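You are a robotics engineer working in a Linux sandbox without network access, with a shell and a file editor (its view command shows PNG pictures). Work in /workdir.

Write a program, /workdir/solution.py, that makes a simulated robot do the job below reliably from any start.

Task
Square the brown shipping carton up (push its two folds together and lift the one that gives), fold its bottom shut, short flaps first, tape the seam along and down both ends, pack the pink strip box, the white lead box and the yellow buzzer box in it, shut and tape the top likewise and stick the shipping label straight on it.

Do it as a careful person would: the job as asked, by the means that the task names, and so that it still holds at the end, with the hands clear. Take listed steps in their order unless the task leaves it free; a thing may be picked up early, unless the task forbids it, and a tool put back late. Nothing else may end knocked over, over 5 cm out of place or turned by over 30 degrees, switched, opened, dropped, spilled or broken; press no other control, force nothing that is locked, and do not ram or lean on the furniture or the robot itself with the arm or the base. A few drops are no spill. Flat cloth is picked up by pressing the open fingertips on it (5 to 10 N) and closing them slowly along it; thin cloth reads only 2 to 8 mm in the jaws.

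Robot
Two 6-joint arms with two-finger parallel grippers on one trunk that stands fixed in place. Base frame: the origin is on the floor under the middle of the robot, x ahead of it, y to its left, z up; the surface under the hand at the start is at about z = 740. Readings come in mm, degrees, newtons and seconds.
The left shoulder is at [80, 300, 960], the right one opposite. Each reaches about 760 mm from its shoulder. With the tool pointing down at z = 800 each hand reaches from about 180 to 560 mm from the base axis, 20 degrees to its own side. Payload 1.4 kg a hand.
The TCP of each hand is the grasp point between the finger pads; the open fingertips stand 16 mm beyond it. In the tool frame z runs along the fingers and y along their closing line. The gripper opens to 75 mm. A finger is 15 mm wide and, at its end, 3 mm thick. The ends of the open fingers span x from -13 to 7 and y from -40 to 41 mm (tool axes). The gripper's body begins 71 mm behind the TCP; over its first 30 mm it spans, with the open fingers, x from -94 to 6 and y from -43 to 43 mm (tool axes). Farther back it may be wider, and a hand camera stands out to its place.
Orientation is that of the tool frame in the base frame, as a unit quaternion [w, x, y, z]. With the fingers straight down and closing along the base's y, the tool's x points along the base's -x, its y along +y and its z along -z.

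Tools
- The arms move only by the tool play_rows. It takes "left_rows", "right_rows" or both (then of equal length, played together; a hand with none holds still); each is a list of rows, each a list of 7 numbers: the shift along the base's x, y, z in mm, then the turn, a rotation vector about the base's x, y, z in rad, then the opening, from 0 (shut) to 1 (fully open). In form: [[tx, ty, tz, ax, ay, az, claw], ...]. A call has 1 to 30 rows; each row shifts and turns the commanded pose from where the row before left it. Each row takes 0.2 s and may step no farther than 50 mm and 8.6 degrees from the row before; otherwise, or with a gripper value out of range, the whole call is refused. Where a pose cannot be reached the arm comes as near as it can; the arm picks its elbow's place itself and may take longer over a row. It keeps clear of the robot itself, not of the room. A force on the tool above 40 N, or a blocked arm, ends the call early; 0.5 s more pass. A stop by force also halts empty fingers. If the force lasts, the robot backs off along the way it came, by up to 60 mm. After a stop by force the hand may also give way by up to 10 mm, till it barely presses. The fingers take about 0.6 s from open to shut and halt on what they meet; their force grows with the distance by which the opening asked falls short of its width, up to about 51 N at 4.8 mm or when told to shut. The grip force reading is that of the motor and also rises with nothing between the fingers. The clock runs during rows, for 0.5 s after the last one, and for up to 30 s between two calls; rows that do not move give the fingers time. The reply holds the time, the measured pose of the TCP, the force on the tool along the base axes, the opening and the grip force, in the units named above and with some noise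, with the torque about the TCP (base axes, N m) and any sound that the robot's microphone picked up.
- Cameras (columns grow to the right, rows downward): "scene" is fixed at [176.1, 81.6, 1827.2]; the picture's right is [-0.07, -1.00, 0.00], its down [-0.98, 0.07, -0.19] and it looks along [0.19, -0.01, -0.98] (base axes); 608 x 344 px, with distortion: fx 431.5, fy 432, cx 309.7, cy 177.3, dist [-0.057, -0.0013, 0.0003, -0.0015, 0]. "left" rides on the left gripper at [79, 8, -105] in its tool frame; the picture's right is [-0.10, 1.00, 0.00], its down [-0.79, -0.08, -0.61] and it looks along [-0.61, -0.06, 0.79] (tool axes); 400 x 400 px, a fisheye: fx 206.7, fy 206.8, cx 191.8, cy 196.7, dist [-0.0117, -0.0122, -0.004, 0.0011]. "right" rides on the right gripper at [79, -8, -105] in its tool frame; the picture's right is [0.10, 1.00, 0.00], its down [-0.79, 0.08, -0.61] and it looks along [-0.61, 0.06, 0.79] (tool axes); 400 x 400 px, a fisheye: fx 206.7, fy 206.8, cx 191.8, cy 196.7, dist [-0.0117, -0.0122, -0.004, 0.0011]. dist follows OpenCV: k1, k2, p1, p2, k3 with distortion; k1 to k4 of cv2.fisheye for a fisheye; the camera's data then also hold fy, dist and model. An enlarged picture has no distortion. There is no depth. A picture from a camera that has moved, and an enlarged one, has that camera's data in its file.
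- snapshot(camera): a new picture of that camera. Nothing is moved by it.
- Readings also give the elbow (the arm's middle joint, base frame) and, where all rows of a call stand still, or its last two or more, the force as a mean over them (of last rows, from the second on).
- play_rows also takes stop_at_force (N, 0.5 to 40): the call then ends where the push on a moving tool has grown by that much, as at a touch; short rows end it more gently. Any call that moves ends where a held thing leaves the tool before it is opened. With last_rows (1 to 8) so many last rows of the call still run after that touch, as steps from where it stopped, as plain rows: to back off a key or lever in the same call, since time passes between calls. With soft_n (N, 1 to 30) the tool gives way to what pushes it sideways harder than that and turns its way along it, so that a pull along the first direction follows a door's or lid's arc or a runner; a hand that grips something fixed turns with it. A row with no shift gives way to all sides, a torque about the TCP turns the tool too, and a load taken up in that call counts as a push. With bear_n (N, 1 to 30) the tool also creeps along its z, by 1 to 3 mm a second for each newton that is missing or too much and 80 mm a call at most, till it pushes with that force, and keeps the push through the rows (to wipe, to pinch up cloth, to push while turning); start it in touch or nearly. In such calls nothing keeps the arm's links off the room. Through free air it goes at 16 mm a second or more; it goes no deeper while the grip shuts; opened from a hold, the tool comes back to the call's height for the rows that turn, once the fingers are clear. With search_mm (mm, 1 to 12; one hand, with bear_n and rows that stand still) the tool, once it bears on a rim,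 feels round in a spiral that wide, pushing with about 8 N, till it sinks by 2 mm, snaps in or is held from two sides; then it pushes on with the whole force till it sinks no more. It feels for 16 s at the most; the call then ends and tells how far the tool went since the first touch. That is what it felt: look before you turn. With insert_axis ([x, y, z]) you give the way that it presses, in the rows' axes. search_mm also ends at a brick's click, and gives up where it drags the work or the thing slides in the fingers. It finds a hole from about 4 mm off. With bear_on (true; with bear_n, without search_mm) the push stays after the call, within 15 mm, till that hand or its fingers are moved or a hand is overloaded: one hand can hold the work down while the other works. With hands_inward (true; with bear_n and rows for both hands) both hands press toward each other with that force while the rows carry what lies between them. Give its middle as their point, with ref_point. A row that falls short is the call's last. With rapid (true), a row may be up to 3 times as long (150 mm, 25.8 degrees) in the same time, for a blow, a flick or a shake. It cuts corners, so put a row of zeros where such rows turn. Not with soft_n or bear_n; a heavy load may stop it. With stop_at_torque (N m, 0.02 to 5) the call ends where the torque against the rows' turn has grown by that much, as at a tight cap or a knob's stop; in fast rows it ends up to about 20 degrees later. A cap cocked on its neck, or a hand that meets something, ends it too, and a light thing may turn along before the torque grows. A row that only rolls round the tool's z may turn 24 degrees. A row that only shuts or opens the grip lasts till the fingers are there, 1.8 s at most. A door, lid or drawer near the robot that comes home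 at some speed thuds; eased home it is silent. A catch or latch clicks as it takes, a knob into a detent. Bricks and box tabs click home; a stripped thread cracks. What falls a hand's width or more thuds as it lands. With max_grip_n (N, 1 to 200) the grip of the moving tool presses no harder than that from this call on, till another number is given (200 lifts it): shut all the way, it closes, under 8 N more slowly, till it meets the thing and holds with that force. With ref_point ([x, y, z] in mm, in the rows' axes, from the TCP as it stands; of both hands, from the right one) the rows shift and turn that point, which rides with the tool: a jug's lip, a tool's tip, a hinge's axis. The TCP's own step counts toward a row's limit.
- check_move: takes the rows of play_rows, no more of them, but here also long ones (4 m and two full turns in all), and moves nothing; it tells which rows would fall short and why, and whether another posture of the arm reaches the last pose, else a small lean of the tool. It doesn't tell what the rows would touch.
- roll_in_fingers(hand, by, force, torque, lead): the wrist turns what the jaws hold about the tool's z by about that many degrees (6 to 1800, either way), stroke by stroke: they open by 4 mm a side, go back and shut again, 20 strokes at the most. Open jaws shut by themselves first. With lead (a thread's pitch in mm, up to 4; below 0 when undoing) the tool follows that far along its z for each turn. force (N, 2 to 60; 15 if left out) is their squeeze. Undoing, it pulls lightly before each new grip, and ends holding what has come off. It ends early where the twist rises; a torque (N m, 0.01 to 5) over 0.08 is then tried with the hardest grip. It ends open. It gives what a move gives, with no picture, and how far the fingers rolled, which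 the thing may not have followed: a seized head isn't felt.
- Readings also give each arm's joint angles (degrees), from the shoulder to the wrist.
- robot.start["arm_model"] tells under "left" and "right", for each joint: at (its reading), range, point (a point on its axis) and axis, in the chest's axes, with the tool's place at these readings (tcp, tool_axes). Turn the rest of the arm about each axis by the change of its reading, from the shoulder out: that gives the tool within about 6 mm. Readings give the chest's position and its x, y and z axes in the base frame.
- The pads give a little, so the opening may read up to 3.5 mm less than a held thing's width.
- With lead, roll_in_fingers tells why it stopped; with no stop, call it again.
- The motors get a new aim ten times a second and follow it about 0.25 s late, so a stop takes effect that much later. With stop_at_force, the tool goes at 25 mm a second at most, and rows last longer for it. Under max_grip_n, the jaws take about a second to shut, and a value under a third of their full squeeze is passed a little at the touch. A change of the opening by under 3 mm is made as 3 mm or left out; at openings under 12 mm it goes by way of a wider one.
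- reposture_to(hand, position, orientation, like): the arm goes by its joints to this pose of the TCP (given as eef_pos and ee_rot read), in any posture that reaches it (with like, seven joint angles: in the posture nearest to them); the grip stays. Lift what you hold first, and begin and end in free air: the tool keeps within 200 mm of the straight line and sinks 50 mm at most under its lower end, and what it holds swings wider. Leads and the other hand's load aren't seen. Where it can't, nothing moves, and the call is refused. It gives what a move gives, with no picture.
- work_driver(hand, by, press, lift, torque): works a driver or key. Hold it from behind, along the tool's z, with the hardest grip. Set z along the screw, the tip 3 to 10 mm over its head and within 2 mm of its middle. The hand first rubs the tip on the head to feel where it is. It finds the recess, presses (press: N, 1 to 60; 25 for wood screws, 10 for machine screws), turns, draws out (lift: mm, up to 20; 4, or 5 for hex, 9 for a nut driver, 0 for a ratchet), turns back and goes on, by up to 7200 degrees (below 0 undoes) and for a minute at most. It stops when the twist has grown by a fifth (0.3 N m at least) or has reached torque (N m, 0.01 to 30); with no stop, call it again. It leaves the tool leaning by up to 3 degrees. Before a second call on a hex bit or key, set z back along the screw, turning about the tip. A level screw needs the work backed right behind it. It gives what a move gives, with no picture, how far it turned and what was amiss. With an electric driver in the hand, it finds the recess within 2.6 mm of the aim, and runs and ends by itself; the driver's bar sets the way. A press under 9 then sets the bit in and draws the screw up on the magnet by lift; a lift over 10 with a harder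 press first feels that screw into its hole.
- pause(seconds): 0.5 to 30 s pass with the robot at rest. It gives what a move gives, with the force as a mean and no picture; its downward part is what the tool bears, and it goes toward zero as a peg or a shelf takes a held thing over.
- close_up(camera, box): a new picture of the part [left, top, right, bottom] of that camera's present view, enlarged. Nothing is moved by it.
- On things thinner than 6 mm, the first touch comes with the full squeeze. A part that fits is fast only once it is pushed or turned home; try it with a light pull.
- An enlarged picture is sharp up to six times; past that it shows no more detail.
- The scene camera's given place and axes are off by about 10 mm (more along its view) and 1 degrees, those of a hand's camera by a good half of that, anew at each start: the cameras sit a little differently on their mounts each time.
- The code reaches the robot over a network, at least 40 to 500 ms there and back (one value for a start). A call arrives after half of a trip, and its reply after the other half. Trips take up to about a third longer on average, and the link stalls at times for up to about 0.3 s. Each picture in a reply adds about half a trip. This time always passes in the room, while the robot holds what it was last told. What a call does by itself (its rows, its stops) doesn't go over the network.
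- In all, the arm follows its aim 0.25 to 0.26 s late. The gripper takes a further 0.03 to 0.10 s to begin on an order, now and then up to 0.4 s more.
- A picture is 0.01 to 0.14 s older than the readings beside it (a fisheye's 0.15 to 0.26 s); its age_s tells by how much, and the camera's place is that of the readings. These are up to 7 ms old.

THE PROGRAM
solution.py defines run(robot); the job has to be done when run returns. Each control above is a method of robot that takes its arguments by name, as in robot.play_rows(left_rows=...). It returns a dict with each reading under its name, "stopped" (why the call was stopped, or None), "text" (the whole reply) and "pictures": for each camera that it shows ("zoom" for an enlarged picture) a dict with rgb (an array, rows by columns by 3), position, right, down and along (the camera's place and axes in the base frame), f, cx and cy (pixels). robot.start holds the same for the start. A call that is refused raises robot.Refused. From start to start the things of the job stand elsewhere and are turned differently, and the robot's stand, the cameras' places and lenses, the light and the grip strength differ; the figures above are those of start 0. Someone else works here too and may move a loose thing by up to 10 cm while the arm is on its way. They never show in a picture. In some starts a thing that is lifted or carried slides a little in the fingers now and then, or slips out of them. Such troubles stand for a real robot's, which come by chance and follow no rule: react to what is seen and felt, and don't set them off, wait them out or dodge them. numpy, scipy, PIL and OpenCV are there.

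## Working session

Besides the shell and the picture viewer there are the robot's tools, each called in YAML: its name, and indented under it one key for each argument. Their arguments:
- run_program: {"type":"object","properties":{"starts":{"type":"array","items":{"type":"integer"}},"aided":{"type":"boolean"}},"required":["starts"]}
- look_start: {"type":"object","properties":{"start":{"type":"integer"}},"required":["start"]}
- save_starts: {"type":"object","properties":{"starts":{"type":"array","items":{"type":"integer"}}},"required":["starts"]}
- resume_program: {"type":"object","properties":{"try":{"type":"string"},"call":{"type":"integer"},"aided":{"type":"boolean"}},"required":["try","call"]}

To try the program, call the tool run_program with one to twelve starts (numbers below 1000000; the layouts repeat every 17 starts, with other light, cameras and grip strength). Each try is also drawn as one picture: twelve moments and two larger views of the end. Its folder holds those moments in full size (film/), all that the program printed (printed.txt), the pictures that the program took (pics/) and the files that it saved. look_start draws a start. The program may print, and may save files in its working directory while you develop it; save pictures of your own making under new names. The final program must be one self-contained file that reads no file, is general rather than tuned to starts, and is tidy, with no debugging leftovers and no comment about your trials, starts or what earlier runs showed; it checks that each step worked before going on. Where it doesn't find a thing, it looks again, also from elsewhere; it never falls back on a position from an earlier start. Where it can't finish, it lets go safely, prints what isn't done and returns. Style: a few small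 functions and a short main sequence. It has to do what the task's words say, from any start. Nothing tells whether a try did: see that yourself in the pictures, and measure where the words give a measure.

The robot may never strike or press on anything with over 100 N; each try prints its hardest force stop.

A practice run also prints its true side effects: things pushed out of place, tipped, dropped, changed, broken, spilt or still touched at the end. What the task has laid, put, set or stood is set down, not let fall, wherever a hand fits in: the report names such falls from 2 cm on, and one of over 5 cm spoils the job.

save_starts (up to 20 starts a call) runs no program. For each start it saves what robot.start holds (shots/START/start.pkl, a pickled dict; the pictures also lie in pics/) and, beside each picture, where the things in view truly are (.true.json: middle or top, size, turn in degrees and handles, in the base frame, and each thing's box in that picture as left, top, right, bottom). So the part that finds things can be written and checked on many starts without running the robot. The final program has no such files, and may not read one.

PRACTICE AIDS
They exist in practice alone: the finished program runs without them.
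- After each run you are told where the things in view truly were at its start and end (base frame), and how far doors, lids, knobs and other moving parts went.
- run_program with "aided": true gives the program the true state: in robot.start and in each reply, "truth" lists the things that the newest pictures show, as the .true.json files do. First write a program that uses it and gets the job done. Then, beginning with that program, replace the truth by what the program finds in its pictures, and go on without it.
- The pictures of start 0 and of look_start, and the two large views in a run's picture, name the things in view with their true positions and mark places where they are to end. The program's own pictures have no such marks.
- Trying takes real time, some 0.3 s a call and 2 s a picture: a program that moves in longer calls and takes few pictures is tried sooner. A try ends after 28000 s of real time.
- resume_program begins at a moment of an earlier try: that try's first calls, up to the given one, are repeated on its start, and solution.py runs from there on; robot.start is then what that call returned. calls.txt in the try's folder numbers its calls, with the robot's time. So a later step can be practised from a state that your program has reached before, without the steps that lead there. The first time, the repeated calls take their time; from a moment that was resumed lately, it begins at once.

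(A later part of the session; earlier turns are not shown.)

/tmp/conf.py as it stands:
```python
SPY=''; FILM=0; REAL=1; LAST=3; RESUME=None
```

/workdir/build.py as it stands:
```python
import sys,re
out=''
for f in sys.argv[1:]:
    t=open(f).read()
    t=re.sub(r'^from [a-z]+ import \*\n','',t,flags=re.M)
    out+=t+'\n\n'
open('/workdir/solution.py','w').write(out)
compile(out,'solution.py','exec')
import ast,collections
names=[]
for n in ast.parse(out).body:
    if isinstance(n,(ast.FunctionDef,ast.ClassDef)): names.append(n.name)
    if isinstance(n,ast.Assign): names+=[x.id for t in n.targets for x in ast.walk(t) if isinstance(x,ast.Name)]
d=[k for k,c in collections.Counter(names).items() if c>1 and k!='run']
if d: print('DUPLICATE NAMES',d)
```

View /workdir/pics/m.png

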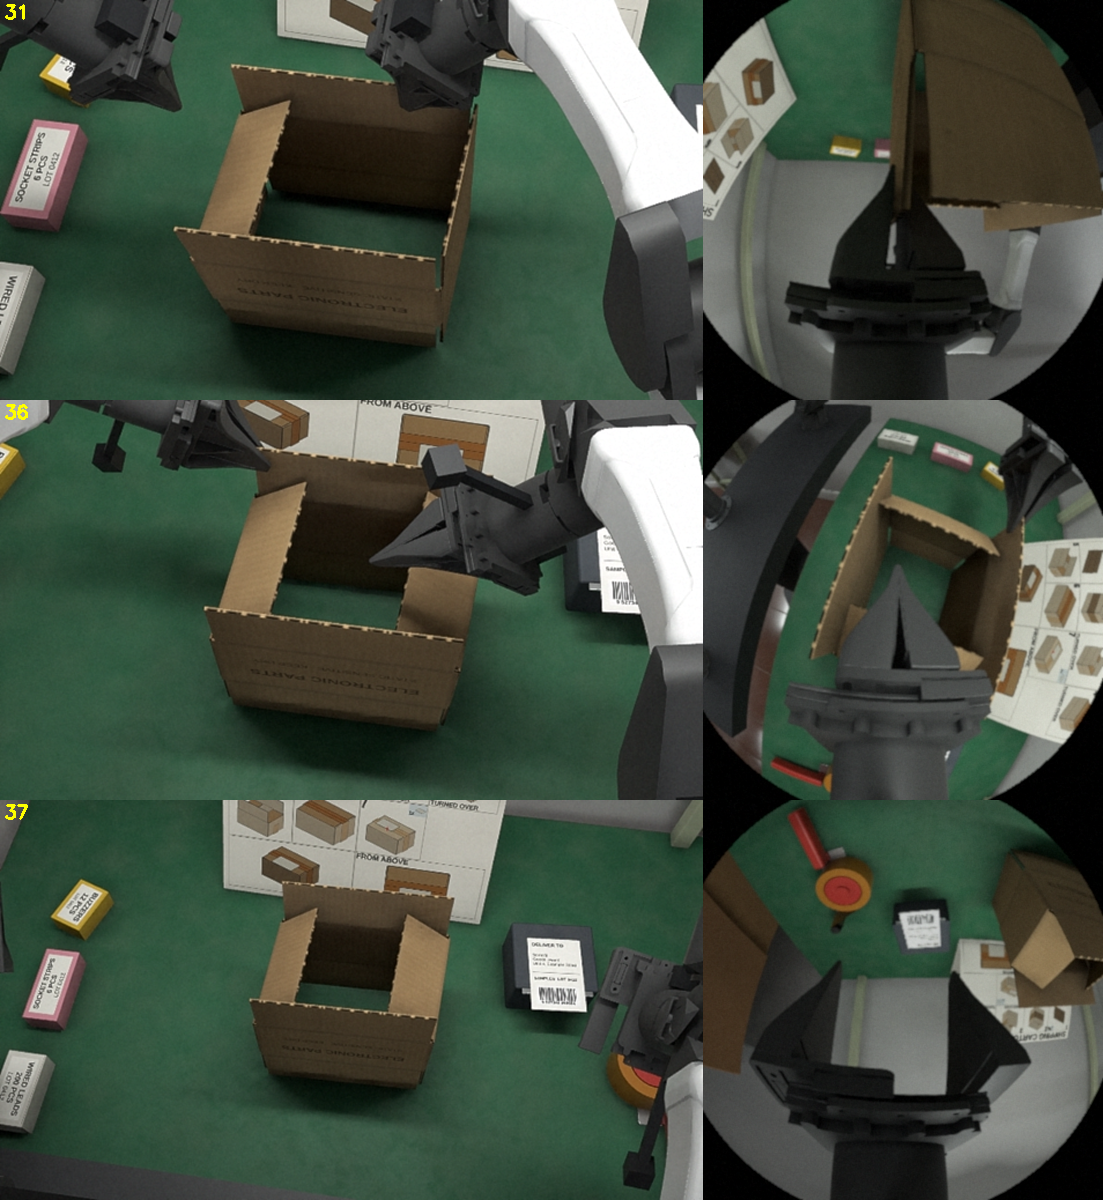

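```bash
cd /workdir; cat d.sh; cat fin/dev.py; sed -n '405,428p' runs/148_start143/calls.txt | cut -c1-200; grep -n "" runs/148_start143/trace.txt | sed -n '1,3p' | cut -c1-300
```

```text
# d.sh REAL LAST [run step]
cd /workdir; echo "SPY='$SPY'; FILM=${FILM:-0}; REAL=$1; LAST=$2; RESUME=$([ -n "$3" ] && echo "('$3',$4)" || echo None)" > /tmp/conf.py
python3 build.py fin/{kin,cam,plan,rig,mask,cal,see,things,carton,hands,track,world,handle,fold,job,dev}.py /tmp/conf.py
[ -n "$3" ] && python3 -c "
import pickle; print('resume at call',pickle.load(open('/workdir/runs/$3/ck%02d.pkl'%$4,'rb'))['dev']['n'])"; true
import pickle, os, time, traceback, sys
np.set_printoptions(precision=1,suppress=True,linewidth=200)
_logf=open('log.txt','w'); _trf=open('trace.txt','w'); DEV={'n':0,'G':np.eye(4),'look':0,'step':''}
def log(*a): print(*a,file=_logf,flush=True)
def status(rig,tag='',hands=SIDE):
    for h in hands:
        a=rig.arms[h]; T=a.at()
        log('  ',tag,'t%.0f'%rig.reply['time'],h[0],'at',T[:3,3],'err',T[:3,3]-a.aim[:3,3],'%.1fdeg'%gap(T,a.aim)[1],'F',a.force,'w',a.width)
class Counted:
    def __init__(s,robot): s.__dict__.update(_r=robot,start=robot.start,Refused=robot.Refused)
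    def __getattr__(s,k):
        f=getattr(s._r,k)
        def g(**a):
            if k=='play_rows' and FILM and not a.pop('whole',0):
                n=len(a.get('left_rows') or a['right_rows'])
                for i in range(0,n,FILM):
                    r=g(whole=1,**{q:x[i:i+FILM] if q.endswith('rows') else x for q,x in a.items()}); spy(RIG[0],r)
                    if r['stopped']: break
                return r
            DEV['n']+=1; r=f(**a)
            if k in('play_rows','pause') and RIG:
                w=sys._getframe(1); st=[]
                while w: st.append('%s:%d'%(w.f_code.co_name,w.f_lineno)); w=w.f_back
                print(DEV['n'],'t%.1f'%r['time'],len(a.get('left_rows') or a.get('right_rows') or []),'<'.join(x.split(':')[0] for x in st[1:4]),*['| %s q %s trail %s F %s w %.1f g %.0f'%(h[0],read_joints(r,h),joints_for(h,RIG[0].arms[h].sent)[0]-read_joints(r,h),np.r_[r[h+'_wrist_force'],100*np.array(r[h+'_torque'])],r[h+'_grip_width'],r[h+'_grasp_force']) for h in SIDE if h+'_rows' in a],r['stopped'] or '',file=_trf,flush=True)
            for l in r['text'].split('\n'):
                if 'hear' in l and 'rip' not in l: log('     HEARD',l[:100])
            return r
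        return g
RIG=[]
def spy(rig,r=None,tag=''):
    rig.moved=False
    for a in rig.arms.values(): a.read(r or rig.reply)
    V=close_up(rig,vec(380,0,840),260)+[rig.look(h) for h in SIDE if h[0] in SPY]; T=truths(V); c=rig.carton and true_carton(T,rig.carton,DEV['G']); keep('spy',V)
    P=[apply(inv(under(c) if abs(c.S[2,1])>0.7 else c.S),apply(a.at(),a.point)).round() if c else a.at()[:3,3].round() for a in rig.arms.values()]
    log('     spy',tag,DEV['look'],c and show(c),'L',P[0],rig.arms['left'].force.round(),'R',P[1],rig.arms['right'].force.round())
def truths(views): return {t['name'].replace('brown shipping carton','c').strip():t for v in views for t in v.truth or []}
def true_things(T):
    o={k.split()[0]:pose(t['centre'],turn(Z,t['yaw'])) for k,t in T.items() if 'box' in k}
    if 'c inside' in T: t=T['c inside']; R=turn(Z,t['yaw']); o['flat']=pose(vec(*t['top'][:2],745)+44.5*R[:,1]+77*R[:,0],R)
    if 'red tape gun' in T: t=T['red tape gun']; o['gun']=pose(t['centre'],turn(Z,t['yaw']))
    if 'shipping label' in T: t=T['shipping label']; o['label']=pose(t['centre'],turn(Z,t['yaw']+90))
    return o
def yaw_of(T): return np.degrees(np.arctan2(T[1,0],T[0,0]))
def miss(k,F,T):
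    p=180 if k in BOXES else 360
    return '%s %s'%(k,None) if F is None else '%s %s %.0f'%(k,F[:2,3].round(),yaw_of(F))+('' if T is None else ' err %s %.1f'%(F[:2,3]-(DEV['G']@T)[:2,3],(yaw_of(F)-yaw_of(DEV['G']@T)+p/2)%p-p/2))
def keep(name,views,**extra):
    os.makedirs('looks',exist_ok=True); DEV['look']+=1
    V=[{**{k:x for k,x in v.__dict__.items() if k not in('colours','free')},'arms':{h:a.__dict__ for h,a in v.arms.items()}} for v in views]
    pickle.dump(dict(extra,views=V,G=DEV['G'],step=DEV['step'],n=DEV['n']),open('looks/%03d_%s.pkl'%(DEV['look'],name),'wb'))
def align(rig,views,F):
    keep('survey',views); T=true_things(truths(views)); ks=[k for k in F if F[k] is not None and k in T and gap(F[k],T[k])[0]<60]
    if len(ks)>2:
        A=np.array([F[k][:3,3] for k in ks]); B=np.array([T[k][:3,3] for k in ks]); a,b=A.mean(0),B.mean(0)
        R=turn(Z,np.degrees(np.arctan2(np.cross(B-b,A-a)[:,2].sum(),((A-a)*(B-b))[:,:2].sum()))); DEV['G']=pose((a-R@b)*(1,1,0),R)
    log('edge %.0f wall %.0f'%(rig.edge,rig.wall),'|'.join(miss(k,F[k],T.get(k)) for k in F))
def noted(rig,name,views,F):
    log('   #%d'%(DEV['look']+1),'t%.0f'%rig.reply['time'],miss(name,F,true_things(truths(views)).get(name)),[v.camera[0] for v in views]); keep(name,views,found=F,near=rig.things.get(name),thing=name)
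def cparts(th):
    c,s=np.cos(np.radians(th)),np.sin(np.radians(th)); P={}
    for n,p,h in (('front',(-75*c,-75*s-2),50.5),('back',(75*c,75*s+2),50.5),('left',(-110-2*s,2*c),46.5),('right',(110+2*s,-2*c),46.5)):
        P['c %s wall'%n if n!='front' else 'c']=('centre',vec(p[0],0,p[1]))
        P['c %s bottom flap'%n]=('pivot',vec(p[0],-h,p[1])); P['c %s top flap'%n]=('pivot',vec(p[0],h,p[1]))
    return P
def true_carton(T,guess,G):
    top=guess.angles['other']>45; last=DEV.setdefault('angles',{})
    last.update({k:t['now'] for k,t in T.items() if 'now' in t})
    th=next((T[k]['now'] if k!='c back wall' else 180-T[k]['now'] for k in ('c left wall','c right wall','c back wall') if k in T),last.get('th',2)); last['th']=th
    P=cparts(th); ks=[k for k in P if k in T]
    if len(ks)<3: return None
    A=[P[k][1] for k in ks]; B=[vec(*T[k][P[k][0]]) for k in ks]; a,b=np.mean(A,0),np.mean(B,0)
    A=[p-a for p in A]; B=[p-b for p in B]
    for k in ks:
        if 'flap' in k and k.split()[1] in('front','back'):
            A.append(X*60*(1 if k in('c back bottom flap','c front top flap') else -1)); B.append(60*vec(*T[k]['axis']))
    R=Rotation.align_vectors(np.array(B),np.array(A))[0].as_matrix(); K=G@pose(b-R@a,R)
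    sx=1 if K[:3,0]@guess.S[:3,0]>0 else -1; z=Y*(1 if top else -1); y=np.cross(z,X*sx)
    S=K@pose(z*50.5,np.column_stack([X*sx,y,z])); e='top' if top else 'bottom'
    names=dict(far='back' if y[2]>0 else 'front',near='front' if y[2]>0 else 'back',right='right' if sx>0 else 'left',left='left' if sx>0 else 'right')
    c=Carton(S,walls=180-th if top else th,other=guess.angles['other'],**{k:last.get('c %s %s flap'%(n,e),0) for k,n in names.items()})
    c.legs=[last.get('c %s %s flap'%(n,'bottom' if top else 'top'),0) for n in names.values()]; return c
def show(c): return '%s yaw %.1f tip %.0f '%(c.S[:3,3],yaw_of(c.S)+90,np.degrees(np.arccos(min(1,max(abs(c.S[2,2]),abs(c.S[2,1]))))))+' '.join('%s=%.0f'%(k[0],a) for k,a in c.angles.items() if k!='other')
def tracked(rig,views,guess,loose,c,fit):
    T=truths(views); true=true_carton(T,c,DEV['G']); tag='   #%d t%.0f %s'%(DEV['look']+1,rig.reply['time'],''.join(v.camera[0] for v in views))
    keep('carton',views,guess=(guess.S,guess.angles),loose=loose,true=true and (true.S,true.angles,true.legs),blocks=dict(rig.blocks),found=(c.S,c.angles))
    log(tag,show(c),'fit %.2f'%fit,'| off' if true else '',*([c.S[:2,3]-true.S[:2,3],'%.1f'%(yaw_of(c.S)-yaw_of(true.S)),' '.join('%s%+.0f'%(k[0],a-true.angles[k]) for k,a in c.angles.items() if abs(a-true.angles[k])>4),'tip %s'%show(true).split('tip ')[1].split()[0]] if true else []))
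def peek(rig,*cams):
    r=[rig.look(c) for c in cams]; return r,truths(r)
def gunlog(rig,S,tag):
    R=rig.arms['right']; s=''
    if tag in('ready','first half','down'):
        V,T=peek(rig,'right','scene'); keep('gun_held',V,grip=R.hold,S=S); g=T.get('red tape gun')
        if g: s='grip off %s'%apply(inv(R.at()@inv(R.hold)),apply(DEV['G'],g['centre']))
    log('    ',tag,'roller',apply(inv(S),apply(R.at(),R.point)),'F',S[:3,:3].T@R.force,'w',R.width,s)
def boxlog(rig):
    V,T=peek(rig,'left'); keep('packed',V,S=rig.carton.S)
    log('     boxes',*['%s %s %.0f tilt %s'%(k[:5],apply(inv(rig.carton.S)@DEV['G'],t['centre']).round(),t['yaw'],t.get('tilt')) for k,t in T.items() if 'box' in k])
def labellog(rig,tag):
    V,T=peek(rig,'right','scene'); keep('label_'+tag,V,S=rig.carton.S); t=T.get('shipping label'); R=rig.arms['right']
    log('     label',tag,t and (apply(inv(rig.carton.S)@DEV['G'],t['centre']).round(),'yaw',t['yaw']+yaw_of(DEV['G'])-yaw_of(rig.carton.S),'tilt',t.get('tilt')),'w',R.width)
def pack_state(rig):
    d={k:v for k,v in rig.__dict__.items() if k not in('mishaps','robot','arms','scene','carton','reply','last_seen')}
    return dict(rig=d,arms={h:a.__dict__ for h,a in rig.arms.items()},scene=rig.scene and {k:v for k,v in rig.scene.__dict__.items() if k not in('arms','colours','free')},carton=rig.carton and (rig.carton.S,rig.carton.angles),dev=dict(DEV))
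def run_dev(robot):
    rig=Rig(Counted(robot)); first=0; RIG.append(rig)
    if RESUME:
        s=pickle.load(open('/workdir/runs/%s/ck%02d.pkl'%RESUME,'rb')); first=RESUME[1]; rig.__dict__.update(s['rig']); DEV.update(s['dev'])
        for h in SIDE: rig.arms[h].__dict__.update(s['arms'][h])
        rig.scene=View.__new__(View); rig.scene.__dict__.update(s['scene']); rig.last_seen=rig.carton=s['carton'] and Carton(s['carton'][0],**s['carton'][1])
    try:
        for k,(step,_) in enumerate(STEPS):
            if first<=k<=LAST:
                DEV['step']='%02d_%s'%(k,step.__name__); log('== %d %s call %d t%.0f'%(k,step.__name__,DEV['n'],rig.reply['time'])); pickle.dump(pack_state(rig),open('ck%02d.pkl'%k,'wb')); attempt(rig,step)
        log('DONE t%.0f'%rig.reply['time']); pickle.dump(pack_state(rig),open('ck%02d.pkl'%(min(LAST,len(STEPS))+1),'wb')); log('call',DEV['n'])
    except Failed as e: log('FAILED',e,'call',DEV['n'])
    except Exception: log('CRASH',traceback.format_exc()[-900:])
run=run_dev

def tiplog(rig,h,S,tag):
    a=rig.arms[h]; T=inv(S)@a.at(); s=''
    if h=='right':
        c=true_carton(truths([rig.look('scene')]),rig.carton,DEV['G']); s=c and 'true tip %s %s'%(apply(inv(c.S)@a.at(),TIP).round(),show(c))
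    log('    tip',tag,apply(T,TIP).round(),'roll %.0f'%np.degrees(np.arcsin(T[2,1])),'F',(S[:3,:3].T@a.force).round(),s)
405 477.2 s play_rows
406 477.3 s close_up
407 478.5 s pause
408 478.6 s snapshot
409 478.8 s snapshot
410 484.8 s play_rows
411 484.9 s close_up
412 486.1 s pause
413 486.3 s snapshot
414 486.5 s snapshot
415 488.7 s play_rows
416 489.5 s play_rows
417 491.9 s play_rows
418 494.0 s play_rows
419 494.9 s play_rows
420 495.7 s play_rows
421 496.6 s play_rows
422 499.0 s play_rows
423 501.1 s play_rows
424 501.9 s play_rows
425 502.7 s play_rows
426 503.6 s play_rows
427 506.0 s play_rows
428 506.8 s play_rows
1:1 t1.6 5 move<travel<go_to_posture | l q [ 11.8 -19.  104.2  65.5   0.9  -0.8] trail [ 0.5 -0.2  1.4 -1.4 -0.   1.4] F [ 0.1 -0.2  2.9 -7.   2.  -1. ] w 75.0 g 0 
2:2 t3.3 5 move<travel<go_to_posture | r q [-12.2 -18.7 104.3  65.4   0.5  -1.2] trail [ 0.5 -0.5  1.3 -1.3  0.3  1.8] F [ 0.3 -0.3  3.1 -7.   6.   3. ] w 75.0 g 0 
3:9 t8.1 14 move<travel<go_to_posture | l q [ 15.   11.7 163.1 -59.3 -63.7 -83.3] trail [ 0.3  1.   0.7 -3.8 -1.3 -2.4] F [ 0.2 -0.8  2.8  4.   4.   2. ] w 75.0 g 0 
```

```bash
cd /workdir; cat fin/job.py; for r in 145 148; do grep -h "bridge" runs/${r}_start*/log.txt | cut -c1-110 | head -40; done
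```

```text
from fold import *

TAPE_RUN = {'up': [(126, -52, 25), (126, -34, 25), (126, -16, 25)],
            'over': [(132, -4, 25), (132, 22, 24), (112, 26, 23), (96, 24, 22), (94, 20, 22)],
            'first half': [(92, 14, 22), (65, 14, 21), (35, 14, 20), (5, 14, 18)],
            'second half': [(-25, 14, 6), (-60, 14, -10), (-92, 14, -25)],
            'edge': [(-104, 14, -30)],
            'round': [(-120, 22, -38), (-138, 16, -48), (-138, -16, -55), (-134, -22, -55)],
            'down': [(-126, -22, -55), (-126, -40, -55), (-126, -56, -55)],
            'cut': [(-132, -58, -28)],
            'away': [(-160, -72, -25)]}
TIPPING = [(0, 882), (15, 898), (30, 903), (45, 898), (60, 880), (72, 855), (80, 835), (82, 819)]
LABEL_ASIDE = -29


def taping_poses(S):
    run = [TAPE_RUN[part][-1] for part in ('second half', 'down', 'away')] + [TAPE_RUN['round'][2], (140, -52, 25)]
    return {'right': [gun_at(S, *step) @ GRIP_TO_TAPE for step in run],
            'left': [end_tool(S, 'left', (80, 0, 3), 34), side_tool(S, (-15, 100, 25)), side_tool(S, (0, 55, 25))]}


def gun_room(S, blocks):
    """How far the running gun and its hand keep from the room, the robot and the arm that holds the carton."""
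    start, end = gun_at(S, 150, -52, 25), [gun_at(S, *step) for step in TAPE_RUN['edge'] + TAPE_RUN['round'] + TAPE_RUN['down'][2:]]
    guns, holder = np.vstack([gun_bulk(G) for G in end]), whole_arm('left', side_tool(S, (0, 55, 0)), 0)
    fingers = np.vstack([balls('right', joints_for('right', G @ GRIP_TO_TAPE)[0], 22)[:12] for G in end])
    return min(clearance(gun_bulk(start), blocks[1:]), clearance(guns, blocks[1:], holder) + 12, clearance(fingers, [], holder) - 45)


def run_gun(rig, S, part, pressing=NONE, speed=35):
    """Run the roller along a part of the seam with a force given in the carton's axes; gives S shifted to where the roller felt it."""
    arm, force = rig.arms['right'], S[:3, :3] @ pressing
    way = units(force)
    for step in TAPE_RUN[part]:
        for _ in range(3):
            rig.firm({'right': [gun_at(S, *step) @ arm.hold]}, {'right': force}, {'right': way}, speed=speed, spin=14 if part == 'cut' else 25)
            if not follow_gun(rig):
                break
        S = shifted(S, way * np.clip(0.7 * way @ (apply(arm.at(), arm.point) - apply(arm.aim, arm.point)), -2, 4))
    gunlog(rig, S, part)  #D
    return S


def straddle_slit(rig):
    """Bring the open left fingertips down on both long flaps; tells whether neither has gone into the slit between them."""
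    S = reach(rig, lambda S: {'left': end_tool(S, 'left', (80, 0, 70), 34)}, 1, 'near', 'far')
    check(long_flaps_beyond(rig, 28), 'a long flap stands up')
    slit = 38.5 * np.subtract(*np.sin(np.radians([rig.carton.angles['near'], rig.carton.angles['far']])))
    rig.move({'left': end_tool(S, 'left', (80, slit, 64), 34)}, speed=40)
    rig.settle('left', within=1.5)
    tiplog(rig, 'left', S, 'over')  #D
    rig.move({'left': end_tool(S, 'left', (80, slit / 2, 18), 34)}, push={'left': -6 * Z}, speed=30)
    S = see_carton(rig, 'near', 'far', near=68, far=68)
    tiplog(rig, 'left', S, 'astride')  #D
    if not long_flaps_beyond(rig, 52):
        lift(rig, 'left', by=52 * Z)
        see_carton(rig, 'near', 'far', near=42, far=42)
        return False
    return True


def hold_shut(rig):
    """Hold the long flaps down with the left hand and bring the gun before the carton's right end."""
    check(any(straddle_slit(rig) for _ in range(3)), 'the long flaps could not be pressed down')
    level = end_tool(rig.carton.S, 'left', (80, 0, 3), 34)
    rig.move({'left': level}, push={'left': -14 * Z}, speed=30)
    tiplog(rig, 'left', rig.carton.S, 'pressed')  #D
    rig.move({'left': level}, {'left': 40 / 75}, rest=2)
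    S = see_carton(rig, 'near', 'far', near=90, far=90)
    tiplog(rig, 'left', S, 'level')  #D
    height = apply(inv(S) @ rig.arms['left'].at(), TIP)[2]
    check(long_flaps_beyond(rig, 55) and 0 < height < 17, 'the long flaps are not held shut')
    note_carton(rig, rig.carton.changed(near=90, far=90))
    rig.travel('right', gun_at(S, 160, -30, 25) @ rig.arms['right'].hold)
    follow_gun(rig, 0)
    check((gap(rig.arms['right'].hold, GRIP_TO_TAPE) < vec(20, 11)).all(), 'the tape gun has slid in the fingers')
    return S


def draw_off(rig, onward):
    """Draw the left hand off the flaps along its fingers, then take it on through these poses."""
    left = rig.arms['left']
    clear = shifted(left.aim, 12 * Z - 22 * left.aim[:3, 2])
    check(any(rig.move({'left': clear}, push={'left': NONE}) for _ in range(3)), 'the left hand does not come off the carton')
    check(any(rig.move({'left': onward}, {'left': 0}) for _ in range(3)), 'the left hand cannot make way')


def lay_tape(rig, S):
    """Tape up the right end, along the seam and down the left end, and cut; the left hand makes way and holds the carton."""
    gunlog(rig, S, 'ready')  #D
    rig.move({'right': [gun_at(S, along, height, 25) @ rig.arms['right'].hold for along, height in ((160, -35), (140, -52))]})
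    rig.settle('right')
    run_gun(rig, S, 'up', -5 * X, 25)
    run_gun(rig, S, 'over')
    felt = run_gun(rig, S, 'first half', -6 * Z)
    draw_off(rig, [end_tool(S, 'left', (86, 70, 38), 34), side_tool(S, (-50, 135, 25))])
    felt = run_gun(rig, felt, 'second half', -6 * Z)
    rig.move({'left': [side_tool(S, (-15, 100, 25)), side_tool(S, (0, 55, 25))]})
    rig.move({'left': side_tool(S, (0, 55, 2))}, push={'left': -8 * Z}, speed=40)
    status(rig, 'holds', ['left'])  #D
    run_gun(rig, felt, 'edge', -6 * Z)
    run_gun(rig, felt, 'round')
    felt = run_gun(rig, felt, 'down', 5 * X, 25)
    run_gun(rig, felt, 'cut', 3 * X)
    rig.relax('right')
    run_gun(rig, felt, 'away', speed=30)
    rig.relax('right')
    status(rig, 'holds', ['left'])  #D
    draw_off(rig, [side_tool(S, (-30, 130, 30))])


def look_at_seam(rig):
    """Pictures of the seam and of both its ends."""
    S = rig.carton.S
    for hand in SIDE:
        bring_camera(rig, hand, apply(S, (-SIDE[hand] * 114, 0, -10)), S[:3, :3] @ unit((-SIDE[hand], 0, 0.6)))
    views = glance(rig, S[:3, 3])
    keep('seam', views, S=S, angles=rig.carton.angles)  #D
    return views


def tape_seam(rig):
    """Tape the seam that is uppermost, along it and down both ends."""
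    fold_long_flaps(rig)
    usual = Carton(seam_frame(390, -80, rig.carton.S[2, 3], 45), **rig.carton.angles)
    slide_carton(rig, *site(rig, usual, taping_poses, (0, -4, 4, -8, 8, -12, 12), gun_room))
    go_to_posture(rig, 'left')
    take_gun(rig)
    lift(rig, 'right', by=90 * Z)
    lay_tape(rig, hold_shut(rig))
    go_to_posture(rig, 'left')
    lift(rig, 'right', by=150 * Z)
    rig.travel('right', shifted(rig.things['gun'] @ rig.arms['right'].hold, 70 * Z))
    follow_gun(rig, 12)
    put(rig, 'gun', rig.things['gun'])
    see_carton(rig)
    views = look_at_seam(rig)
    S = see_carton(rig, 'near', 'far')
    check(long_flaps_beyond(rig, 70), 'the tape does not hold the seam')
    note_carton(rig, rig.carton.changed(near=90, far=90))
    log('    bare', bare_lengths(views, S))  #D
    check((bare_lengths(views, S) < vec(14, 40, 14)).all(), 'the tape does not cover the seam and both its ends')


def tipping_poses(S):
    frames = [pose((*S[:2, 3], z), S[:3, :3] @ turn(X, -angle)) for angle, z in TIPPING[::2] + TIPPING[-1:]]
    return {hand: [clamp_tool(frames[0], hand, 30)] + [clamp_tool(K, hand) for K in frames] + [clamp_tool(frames[-1], hand, 25)] for hand in SIDE}


def tip_over(rig):
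    """Tip the carton on its side between both hands."""
    goal, will_do = site(rig, Carton(seam_frame(415, 0, BOTTOM_UP), **rig.carton.angles), tipping_poses)
    slide_carton(rig, goal, will_do)

    def clamps(K, out=0):
        return {hand: clamp_tool(K, hand, out) for hand in SIDE}
    K = reach(rig, lambda S: clamps(shifted(S, -51.5 * Z), 30), 0.73) @ pose(-51.5 * Z)
    rig.move(clamps(K, 12))
    rig.settle(*SIDE)
    rig.move(clamps(K), push={hand: SIDE[hand] * 10 * K[:3, 0] for hand in SIDE}, speed=30)
    note_carton(rig, Carton(pose((*goal[:2, 3], TABLE + 79), goal[:3, :3] @ turn(X, -90)) @ pose(50.5 * Z), **rig.carton.angles).turned_over())
    way = [pose((*G[:2, 3], z), G[:3, :3] @ turn(X, -angle)) for angle, z in TIPPING for G in [blend(K, goal, angle / 82)]]
    rig.move({hand: [clamps(G)[hand] for G in way] for hand in SIDE}, speed=60)
    status(rig, 'tipped')  #D
    rig.move({hand: [clamps(way[-1], 12)[hand], shifted(clamps(way[-1], 25)[hand], 20 * Z)] for hand in SIDE}, push=dict.fromkeys(SIDE, NONE), speed=60)
    see_carton(rig)
    lift(rig, *SIDE, by=70 * Z)
    go_to_posture(rig, 'right')


def packing_tool(S, name, height=0):
    """The hand with a box at this height over its place in the carton; it leans, as it is wider than the box."""
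    (along, lean), off, tilt = BOX_PLACES[name]
    aside = np.sign(lean) * np.interp(height, (48, 130), (16, 6))
    T = S @ pose((along, aside, BOXES[name][2] / 2 - 92 + height), turn(Z, 180)) @ box_grip(BOXES[name], off, tilt)
    T = about(T[:3, 3], S[:3, 1], np.interp(height, (85, 130), (tilt, min(tilt, 0))) - tilt) @ T
    T = about(T[:3, 3], S[:3, 0], np.interp(height, (130, 220), (0, 25))) @ T
    return about(T[:3, 3] + 72 * Z, S[:3, 0], lean * np.interp(height, (48, 130), (1, 0))) @ T


def packing_poses(S):
    return {'left': [short_tool(S, 'left', 0)] + [packing_tool(S, name, height) for name in BOXES for height in (130, 220)], 'right': [short_tool(S, 'right', 0)]}


def packing_site(rig):
    return site(rig, Carton(seam_frame(385, 45, UPRIGHT), other=90), packing_poses)


def turn_over(rig):
    """Tip the carton on its side, then stand it on its bottom by a top flap."""
    if not rig.carton.angles['other']:
        tip_over(rig)
    if rig.carton.lies():
        stand_up(rig, packing_site(rig)[0], -5)
        rig.move({'left': rig.arms['left'].aim}, {'left': 0.7}, {'left': NONE}, rest=2)
        lift(rig, 'left', by=-55 * rig.arms['left'].aim[:3, 2])
        see_carton(rig, *FLAPS)


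def lower_box(rig, name):
    """Lower the held box to the carton's floor; tells whether it got there."""
    left = rig.arms['left']
    S = reach(rig, lambda S: {'left': packing_tool(S, name, 220)}, None)
    rig.move({'left': packing_tool(S, name, 175)}, speed=70)
    for height in (130, 85, 48, 22, -2):
        rig.move({'left': packing_tool(S, name, height)}, speed=70 if height > 30 else 35)
        rig.settle('left', tries=2 if height > 0 else 0)
        status(rig, 'down %d' % height, ['left'])  #D
        if left.at()[2, 3] > left.aim[2, 3] + 20:
            rig.move({'left': [packing_tool(S, name, back) for back in (48, 85, 130, 175, 220) if back > height]})
            return False
    release(rig, name)
    rig.move({'left': [packing_tool(S, name, height) for height in (35, 85, 130, 175, 200)]})
    return True


def lies_packed(rig, name):
    """Whether the left camera sees a box at its place in the carton."""
    along, lean = BOX_PLACES[name][0]
    top = see_carton(rig) @ pose((along, 36 * np.sign(lean), BOXES[name][2] - 96))
    share = covered([rig.look('left')], {'grey': 1, 'pink': 1, 'lemon': 1}, top, BOXES[name])
    log('    packed %.2f' % share)  #D
    return share > 0.25


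def fetch_box(rig, name):
    clear_site(rig)
    return pick(rig, name, packing_grip(rig, name, rig.things[name])[0])


def pack(rig):
    """Set the three boxes down side by side in the carton."""
    for name in [name for name in BOX_PLACES if name in rig.things]:
        if (np.abs(apply(inv(rig.carton.S), rig.things[name][:3, 3])[:2]) > (110, 75)).any():
            check(any(fetch_box(rig, name) for _ in range(4)), 'the %s box could not be picked up' % name)
            check(any(lower_box(rig, name) for _ in range(3)), 'the %s box does not go into the carton' % name)
            check(lies_packed(rig, name), 'the %s box is not in the carton' % name)
            boxlog(rig)  #D
        del rig.things[name]
        rig.blocks.pop(name, None)


def label_tool(S, grip, back, height):
    return S @ pose((-back, LABEL_ASIDE, height + 2), turn(Z, 180)) @ grip


def label_pull(F, azimuth, pitch):
    """The hand before the label's free end, on it, and peeling it off the feeder."""
    grip = F @ label_grip(azimuth, pitch)
    return [F @ label_grip(azimuth, pitch, -30), grip, shifted(grip, -25 * F[:3, 0] + 20 * Z), shifted(F @ label_grip(azimuth, pitch - 8), -40 * F[:3, 0] + 120 * Z)]


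def peel_label(rig, way, deep):
    """Pinch the label's free end so deep and pull; tells whether it has left the feeder."""
    F = reach_thing(rig, 'right', 'label', label_grip(*way, -30), 40 / 75)
    check(F is not None, 'the label feeder has moved')
    rig.move({'right': F @ label_grip(*way, deep)}, speed=40)
    rig.settle('right')
    rig.grip({'right': 0})
    rig.move({'right': label_pull(F, *way)[2:]}, speed=50)
    labellog(rig, 'up')  #D
    return covered([rig.look('right')], {'white': 1}, F, LABEL) < 0.25


def take_label(rig):
    """Slide the carton to where it can be labelled, and pull the label off the feeder."""
    def pull_ease(way, blocks):
        return ease(rig, 'right', label_pull(rig.things['label'], *way), blocks, 40)

    def poses(S):
        return {'right': [label_tool(S, grip, 23, 110), label_tool(S, grip, 0, 6), label_tool(S, grip, -50, 22)]}
    ways = itertools.product(range(-40, 41, 10), (30, 22, 38, 46))
    way = choose(ways, lambda w: 0.1 * abs(w[0]) + 0.3 * abs(w[1] - 30), lambda w: pull_ease(w, solid(rig, 'label', 'carton')))[0]
    log('label grip', way)  #D
    grip = label_grip(0.82 * way[0], way[1] + 2)
    usual = Carton(seam_frame(400, 20, UPRIGHT, 0), **rig.carton.angles)
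    slide_carton(rig, *site(rig, usual, poses, range(-30, 31, 10), lambda S, blocks: pull_ease(way, [blocks[0], Carton(S, **usual.angles).block()])))
    go_to_posture(rig, 'left')
    check(any(peel_label(rig, way, deep) for deep in (14, 11, 9)), 'the label has stayed on its feeder')
    del rig.things['label']
    rig.arms['right'].carry('label', grip, [(*apply(grip, (-3, 0, z)), 42) for z in (40, 90)])


def dab(rig, S, along, across=0):
    """Press the left fingertips on a spot of the label."""
    def spot(height):
        return aimed(apply(S, (along, LABEL_ASIDE + across, height + 5)), -68, 48)
    rig.travel('left', spot(22), 0)
    rig.move({'left': spot(0)}, push={'left': -7 * Z}, speed=15)
    status(rig, 'dab', ['left'])  #D


def straighten_label(rig, S):
    """Turn the label, which lies on the top without sticking yet, along the seam."""
    right, turned = rig.arms['right'], 0
    if bring_camera(rig, 'left', apply(S, (-30, LABEL_ASIDE - 15, 10))):
        for _ in range(3):
            skew = label_skew(rig.look('left'), S)
            labellog(rig, 'laid')  #D
            if abs(skew) < 1.2:
                break
            turned = np.clip(turned - skew, -10, 10)
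            rig.move({'right': label_tool(about(apply(S, (-20, LABEL_ASIDE, 0)), Z, turned) @ S, right.hold, 0, 6)}, speed=20)
            rig.settle('right')


def lay_label(rig):
    """Lay the label on the top, along the seam; the left hand tacks it while the right one lets go."""
    right = rig.arms['right']
    grip = right.hold
    S = reach(rig, lambda S: {'right': label_tool(S, grip, 23, 112)}, None)
    labellog(rig, 'over')  #D
    for back, height in ((23, 85), (15, 60), (5, 35), (0, 15), (0, 6)):
        rig.move({'right': label_tool(S, grip, back, height)}, speed=40)
        rig.settle('right')
    straighten_label(rig, S)
    dab(rig, S, -40)
    rig.move({'right': shifted(right.aim, 5 * Z)}, {'right': 14 / 75})
    rig.move({'right': shifted(right.aim, 11 * Z - 47 * unit(right.aim[:3, 2] * (1, 1, 0)))}, speed=30)
    right.carry(None)
    go_to_posture(rig, 'right')
    lift(rig, 'left', by=22 * Z)


def stick_label(rig):
    """Stick the label on, press it down all over and see that it sits straight."""
    if 'label' in rig.things:
        take_label(rig)
    if rig.arms['right'].load:
        lay_label(rig)
    for spot in ((0, 0), (42, 0), (42, 22), (0, 22), (-42, 22), (-42, -22), (0, -22), (42, -22)):
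        dab(rig, rig.carton.S, *spot)
        lift(rig, 'left', by=22 * Z)
    labellog(rig, 'end')  #D
    label = label_on(look_at_seam(rig), see_carton(rig))
    log('    label at', label is not None and (label[:2, 3], azimuth_of(label[:3, 0])))  #D
    check(label is not None and abs(label[1, 0]) < np.sin(np.radians(9)), 'the label does not sit straight on the top')


def withdraw(rig):
    for hand in SIDE:
        go_to_posture(rig, hand)


def attempt(rig, step, tries=4):
    """Do a step; after a mishap let go, look again and take the step up from where things stand."""
    for k in range(tries):
        try:
            if k and rig.carton is not None:
                find_carton(rig)
                for name in list(rig.things):
                    with suppress(Failed):
                        locate(rig, name)
            return step(rig)
        except rig.mishaps as mishap:
            log('MISHAP', mishap, 'call', DEV['n'], '' if isinstance(mishap, Failed) else 'CRASH ' + traceback.format_exc()[-700:])  #D
            let_go(rig)
            if k == tries - 1:
                raise Failed(mishap)


STEPS = [(survey, 'finding the things'), (erect, 'squaring the carton up'),
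         (fold_bottom_short_flaps, "folding the bottom's short flaps"), (fold_long_flaps, "folding the bottom's long flaps"),
         (tape_seam, 'taping the bottom'), (turn_over, 'turning the carton over'), (pack, 'packing the boxes'),
         (fold_top_short_flaps, "folding the top's short flaps"), (fold_long_flaps, "folding the top's long flaps"),
         (tape_seam, 'taping the top'), (put_gun_back, 'putting the tape gun back'), (stick_label, 'sticking the label on'),
         (withdraw, 'drawing the hands back')]


def run(robot):
    rig = Rig(robot)
    for k, (step, _) in enumerate(STEPS):
        try:
            attempt(rig, step)
        except Failed as mishap:
            print('Stopped, as %s. Not done: %s.' % (mishap, ', '.join(aim for _, aim in STEPS[k:])))
            return
   bridge t387 r at [364.8  -5.8 930.6] err [-2.9 -1.4 -2.5] 1.2deg F [-0.4 -0.9  6.8] w 0.0
   bridge t925 r at [386.6 -21.9 852.2] err [-1.3 -3.5 -5.9] 1.9deg F [0.3 0.3 5.9] w 0.0
   bridge t541 r at [329.2   1.8 928.3] err [-4.4 -2.5 -4.8] 1.6deg F [-0.8  0.5  5.6] w 0.0
   bridge t1214 r at [370.6 -23.9 852.2] err [-4.6 -4.2 -5.9] 1.9deg F [1.  1.4 5.9] w 0.0
   bridge t440 r at [377.3  -4.3 932.6] err [-1.9 -1.7 -0.5] 0.9deg F [-0.3 -0.5  7.2] w 0.0
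   bridge t1021 r at [386.9 -42.9 853.1] err [-1.4 -3.3 -5. ] 1.8deg F [0.4 0.6 6.7] w 0.0
   bridge t466 r at [375.2  -0.5 933.2] err [-4.2 -1.5  0.1] 1.0deg F [-0.1  0.5  6.6] w 0.0
   bridge t1043 r at [383.8  -7.6 850.9] err [-2.5 -3.7 -7.2] 2.0deg F [0.  1.7 4.6] w 0.0
   bridge t495 r at [362.9  -4.5 928.2] err [-4.7 -2.6 -4.9] 1.5deg F [-0.9  0.5  6.5] w 0.0
   bridge t1155 r at [375.  -42.6 852.2] err [-4.5 -3.3 -5.9] 1.2deg F [0.2 1.4 5.5] w 0.0
   bridge t525 r at [367.   -3.1 932.6] err [-4.2  0.1 -0.5] 1.6deg F [-1.6  0.9  6.7] w 0.0
   bridge t1132 r at [386.2 -19.4 854.7] err [-2.3 -1.9 -3.4] 1.0deg F [ 0.  -0.2  5.8] w 0.0
   bridge t399 r at [362.5  -0.3 979.7] err [-3.   3.8 46.5] 6.9deg F [-2.6 -3.3 18.7] w 0.0
   bridge t406 r at [360.9  -3.7 959.6] err [-4.7  0.4 26.5] 2.4deg F [-3.1 -2.  19.6] w 0.0
   bridge t413 r at [358.9  -1.  967.4] err [-6.6  3.1 34.3] 2.5deg F [-4.9 -1.  26.4] w 0.0
   bridge t461 r at [366.2  -4.8 958.7] err [-4.6  0.4 25.6] 4.2deg F [-0.1 -5.1  9.3] w 0.0
   bridge t467 r at [365.1  -5.2 948.1] err [-5.7 -0.  15. ] 2.7deg F [-0.9  0.9  7.9] w 0.0
   bridge t473 r at [361.9  -3.8 924.8] err [-8.9  1.3 -8.3] 3.0deg F [0.2 4.4 9.9] w 0.0
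   bridge t1085 r at [381.2  -4.  852.2] err [-3.4 -3.2 -5.9] 1.1deg F [-0.3  0.   5.8] w 0.0
   bridge t509 r at [367.4   0.4 932.7] err [-4.3 -0.4 -0.4] 1.2deg F [0.4 0.6 6.6] w 0.0
   bridge t1129 r at [392.5  -9.1 851.1] err [ 0.1 -4.4 -7. ] 2.0deg F [-1.1  0.3  6.7] w 0.0
   bridge t638 r at [361.7  -2.3 947.8] err [-2.   0.1 14.7] 3.3deg F [-1.5 -0.3  5.7] w 0.0
   bridge t644 r at [360.2   8.3 977.4] err [-3.5 10.8 44.3] 6.5deg F [-6.4  0.  22.6] w 0.0
   bridge t648 r at [362.4   4.  966.4] err [-1.3  6.4 33.3] 3.1deg F [-5.4 -0.3 25.7] w 0.0
   bridge t697 r at [358.3 -13.2 930. ] err [-1.  -3.1 -3.1] 1.5deg F [0.1 1.3 6.2] w 0.0
   bridge t1408 r at [394.2 -24.9 848.3] err [-4.  -6.1 -9.8] 2.0deg F [-0.3  0.5  5.1] w 0.0
   bridge t366 r at [362.9   2.3 928.9] err [-1.6 -1.6 -4.3] 1.4deg F [0.5 0.8 5.7] w 0.0
   bridge t914 r at [368.4 -24.7 852.3] err [-1.8 -3.3 -5.8] 1.9deg F [0.4 0.  6.2] w 0.0
   bridge t499 r at [356.6   0.2 931.9] err [-3.4 -1.6 -1.3] 0.8deg F [-0.7 -0.3  6.8] w 0.0
   bridge t1084 r at [382.7  -3.5 853.1] err [-2.6 -1.4 -5. ] 1.0deg F [0.  0.6 5.9] w 0.0
   bridge t382 r at [366.4  -4.3 925. ] err [-3.8 -3.5 -8.1] 2.1deg F [-0.8  0.1  4.8] w 0.0
   bridge t873 r at [393.9 -26.  853.2] err [-4.2 -0.9 -4.9] 1.1deg F [-0.2  0.5  5.9] w 0.0
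   bridge t492 r at [367.6  12.4 985.8] err [-2.6 12.5 52.7] 7.8deg F [-3.3 -0.2 20.2] w 0.0
   bridge t499 r at [366.2  12.  987.4] err [-4.  12.1 54.3] 9.9deg F [-2.5 -0.8 20.4] w 0.0
   bridge t506 r at [367.   12.4 987.5] err [-3.2 12.5 54.4] 10.2deg F [-3.7 -0.4 22.8] w 0.0
   bridge t552 r at [377.1  11.6 985.4] err [-2.2 15.9 52.3] 8.1deg F [-1.4  1.9 20.1] w 0.0
   bridge t557 r at [375.4  11.9 985.3] err [-4.  16.2 52.2] 8.7deg F [-2.9  2.4 21.9] w 0.0
   bridge t563 r at [373.9  11.7 985. ] err [-5.4 16.1 51.9] 9.3deg F [-2.6  1.8 21.4] w 0.0
   bridge t611 r at [385.4   9.3 985.6] err [-3.8 15.1 52.5] 7.9deg F [-1.4  3.1 19.3] w 0.0
   bridge t618 r at [383.7   9.2 985.7] err [-5.5 14.9 52.6] 9.7deg F [-3.3  1.4 18.9] w 0.0
   bridge t625 r at [384.    9.5 987.2] err [-5.2 15.2 54.1] 9.9deg F [-3.4  0.6 23.6] w 0.0
   bridge t676 r at [357.   16.4 985.6] err [-4.  14.1 52.5] 7.9deg F [-2.7  1.5 21.6] w 0.0
   bridge t684 r at [357.1  17.4 986.4] err [-3.9 15.2 53.3] 9.4deg F [-1.3  2.1 22.9] w 0.0
   bridge t690 r at [356.7  16.6 985.9] err [-4.3 14.3 52.8] 10.1deg F [-3.6  0.4 23. ] w 0.0
   bridge t420 r at [366.7  -4.2 928.7] err [-3.7 -2.5 -4.4] 1.4deg F [-0.9  0.3  5.2] w 0.0
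   bridge t494 r at [370.5   1.5 934. ] err [-2.1 -0.   0.9] 0.9deg F [-0.9  1.3  6.5] w 0.0
   bridge t394 r at [340.3   5.7 930. ] err [-3.9 -4.  -3.1] 1.5deg F [-0.9  0.1  6.1] w 0.0
   bridge t450 r at [364.4  -4.7 929.3] err [-1.3 -4.1 -3.8] 1.6deg F [-0.4  0.5  6. ] w 0.0
   bridge t497 r at [368.5  -0.7 929.3] err [-2.8 -1.6 -3.8] 1.1deg F [-0.9  0.4  6.3] w 0.0
   bridge t483 r at [362.5  -4.2 928.2] err [-3.7 -2.4 -5. ] 1.3deg F [-0.1  1.1  6.4] w 0.0
   bridge t399 r at [371.1   3.2 935. ] err [-0.2  0.3  1.8] 0.5deg F [-0.1  0.   7.7] w 0.0
```

```bash
cd /workdir; FILM=30 SPY=lr bash d.sh 1 3 148_start143 3; cat >> solution.py <<'E'
def attempt(rig, step, tries=1):
    return step(rig)
E
```

```text
resume at call 401
```

resume_program:
  try: "148_start143"
  call: 401
  aided: true

```text
start 143: the program ran to its end; ended at 517 s after 80 calls; force stops 0; side effects: ship carton back bottom is still touched; ship carton left bottom is still touched; ship carton right bottom is still touched; picture: runs/149_start143/film.png
truly, at the start (base frame, mm): pink strip box middle [428.0, 331.0, 758.0], turned -49.0 degrees; brown shipping carton inside top [259.0, 68.0, 818.0], turned -70.0 degrees; white lead box middle [260.0, 283.0, 759.0], turned -154.0 degrees; yellow buzzer box middle [570.0, -63.0, 757.0], turned -151.0 degrees; shipping label middle [524.0, -335.0, 815.0], turned -85.0 degrees; brown shipping carton left top flap middle [368.0, 146.0, 748.0], turned to 0.0 degrees (shut 90.0, open 0.0); brown shipping carton left wall middle [288.0, 116.0, 748.0], turned to 2.0 degrees (shut 90.0, open 0.0); brown shipping carton front top flap middle [384.0, 114.0, 742.0], turned to 0.0 degrees (shut 90.0, open 0.0);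 red tape gun middle [381.0, -492.0, 769.0], turned 3.0 degrees; brown shipping carton left bottom flap middle [209.0, 87.0, 748.0], turned to 0.0 degrees (shut 90.0, open 0.0); brown shipping carton front bottom flap middle [217.0, 53.0, 742.0], turned to 0.0 degrees (shut 90.0, open 0.0); brown shipping carton back top flap middle [436.0, -26.0, 751.0], turned to 0.0 degrees (shut 90.0, open 0.0); brown shipping carton back wall middle [353.0, -57.0, 751.0], turned to 178.0 degrees (shut 90.0, open 0.0); label feeder middle [550.0, -333.0, 777.0], turned -85.0 degrees; brown shipping carton back bottom flap middle [269.0, -88.0, 751.0], turned to 0.0 degrees (shut 90.0, open 0.0); brown shipping carton right bottom flap middle [285.0, -119.0, 744.0], turned to -0.0 degrees (shut 90.0, open 0.0)
truly, at the end (base frame, mm): brown shipping carton middle [345.0, -47.0, 866.0], turned -88.0 degrees; pink strip box middle [423.0, 399.0, 758.0], turned 0.0 degrees; white lead box middle [260.0, 397.0, 759.0], turned 180.0 degrees; yellow buzzer box middle [565.0, 400.0, 757.0], turned 161.0 degrees; shipping label middle [524.0, -335.0, 815.0], turned -85.0 degrees; brown shipping carton left bottom flap middle [417.0, 35.0, 941.0], turned to 42.6 degrees (shut 90.0, open 0.0); brown shipping carton front bottom flap middle [344.0, -47.0, 955.0], turned to -1.4 degrees (shut 90.0, open 0.0); brown shipping carton back bottom flap middle [508.0, -55.0, 954.0], turned to -14.5 degrees (shut 90.0, open 0.0); brown shipping carton left wall middle [419.0, 61.0, 866.0], turned to 85.0 degrees (shut 90.0, open 0.0); brown shipping carton back wall middle [498.0, -56.0, 866.0], turned to 95.0 degrees (shut 90.0, open 0.0); brown shipping carton right bottom flap middle [426.0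, -127.0, 926.0], turned to 69.7 degrees (shut 90.0, open 0.0); brown shipping carton left top flap middle [419.0, 60.0, 781.0], turned to -0.0 degrees (shut 90.0, open 0.0); brown shipping carton front top flap middle [343.0, -47.0, 778.0], turned to -1.8 degrees (shut 90.0, open 0.0); brown shipping carton right wall middle [424.0, -163.0, 866.0], turned to 85.0 degrees (shut 90.0, open 0.0); brown shipping carton back top flap middle [496.0, -56.0, 778.0], turned to 2.6 degrees (shut 90.0, open 0.0); brown shipping carton right top flap middle [424.0, -163.0, 782.0], turned to -0.0 degrees (shut 90.0, open 0.0)
truly, parts that move: brown shipping carton left top flap turns from 90 (shut) to 0 (open) degrees: 0 at the start, 0 to 0 on the way, -0 at the end; brown shipping carton left wall turns from 90 (shut) to 0 (open) degrees: 2 at the start, 2 to 117.1 on the way, 85 at the end; brown shipping carton front top flap turns from 90 (shut) to 0 (open) degrees: 0 at the start, -1.8 to 2.5 on the way, -1.8 at the end; brown shipping carton left bottom flap turns from 90 (shut) to 0 (open) degrees: 0 at the start, 0 to 89.4 on the way, 42.6 at the end; brown shipping carton front bottom flap turns from 90 (shut) to 0 (open) degrees: 0 at the start, -4.5 to 0.1 on the way, -1.4 at the end; brown shipping carton back top flap turns from 90 (shut) to 0 (open) degrees: 0 at the start, -3.3 to 2.6 on the way, 2.6 at the end; brown shipping carton back wall turns from 90 (shut) to 0 (open) degrees: 178 at the start, 62.9 to 178 on the way, 95 at the end; brown shipping carton back bottom flap turns from 90 (shut) to 0 (open) degrees: 0 at the start, -14.5 to 0.4 on the way, -14.5 at the end
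```

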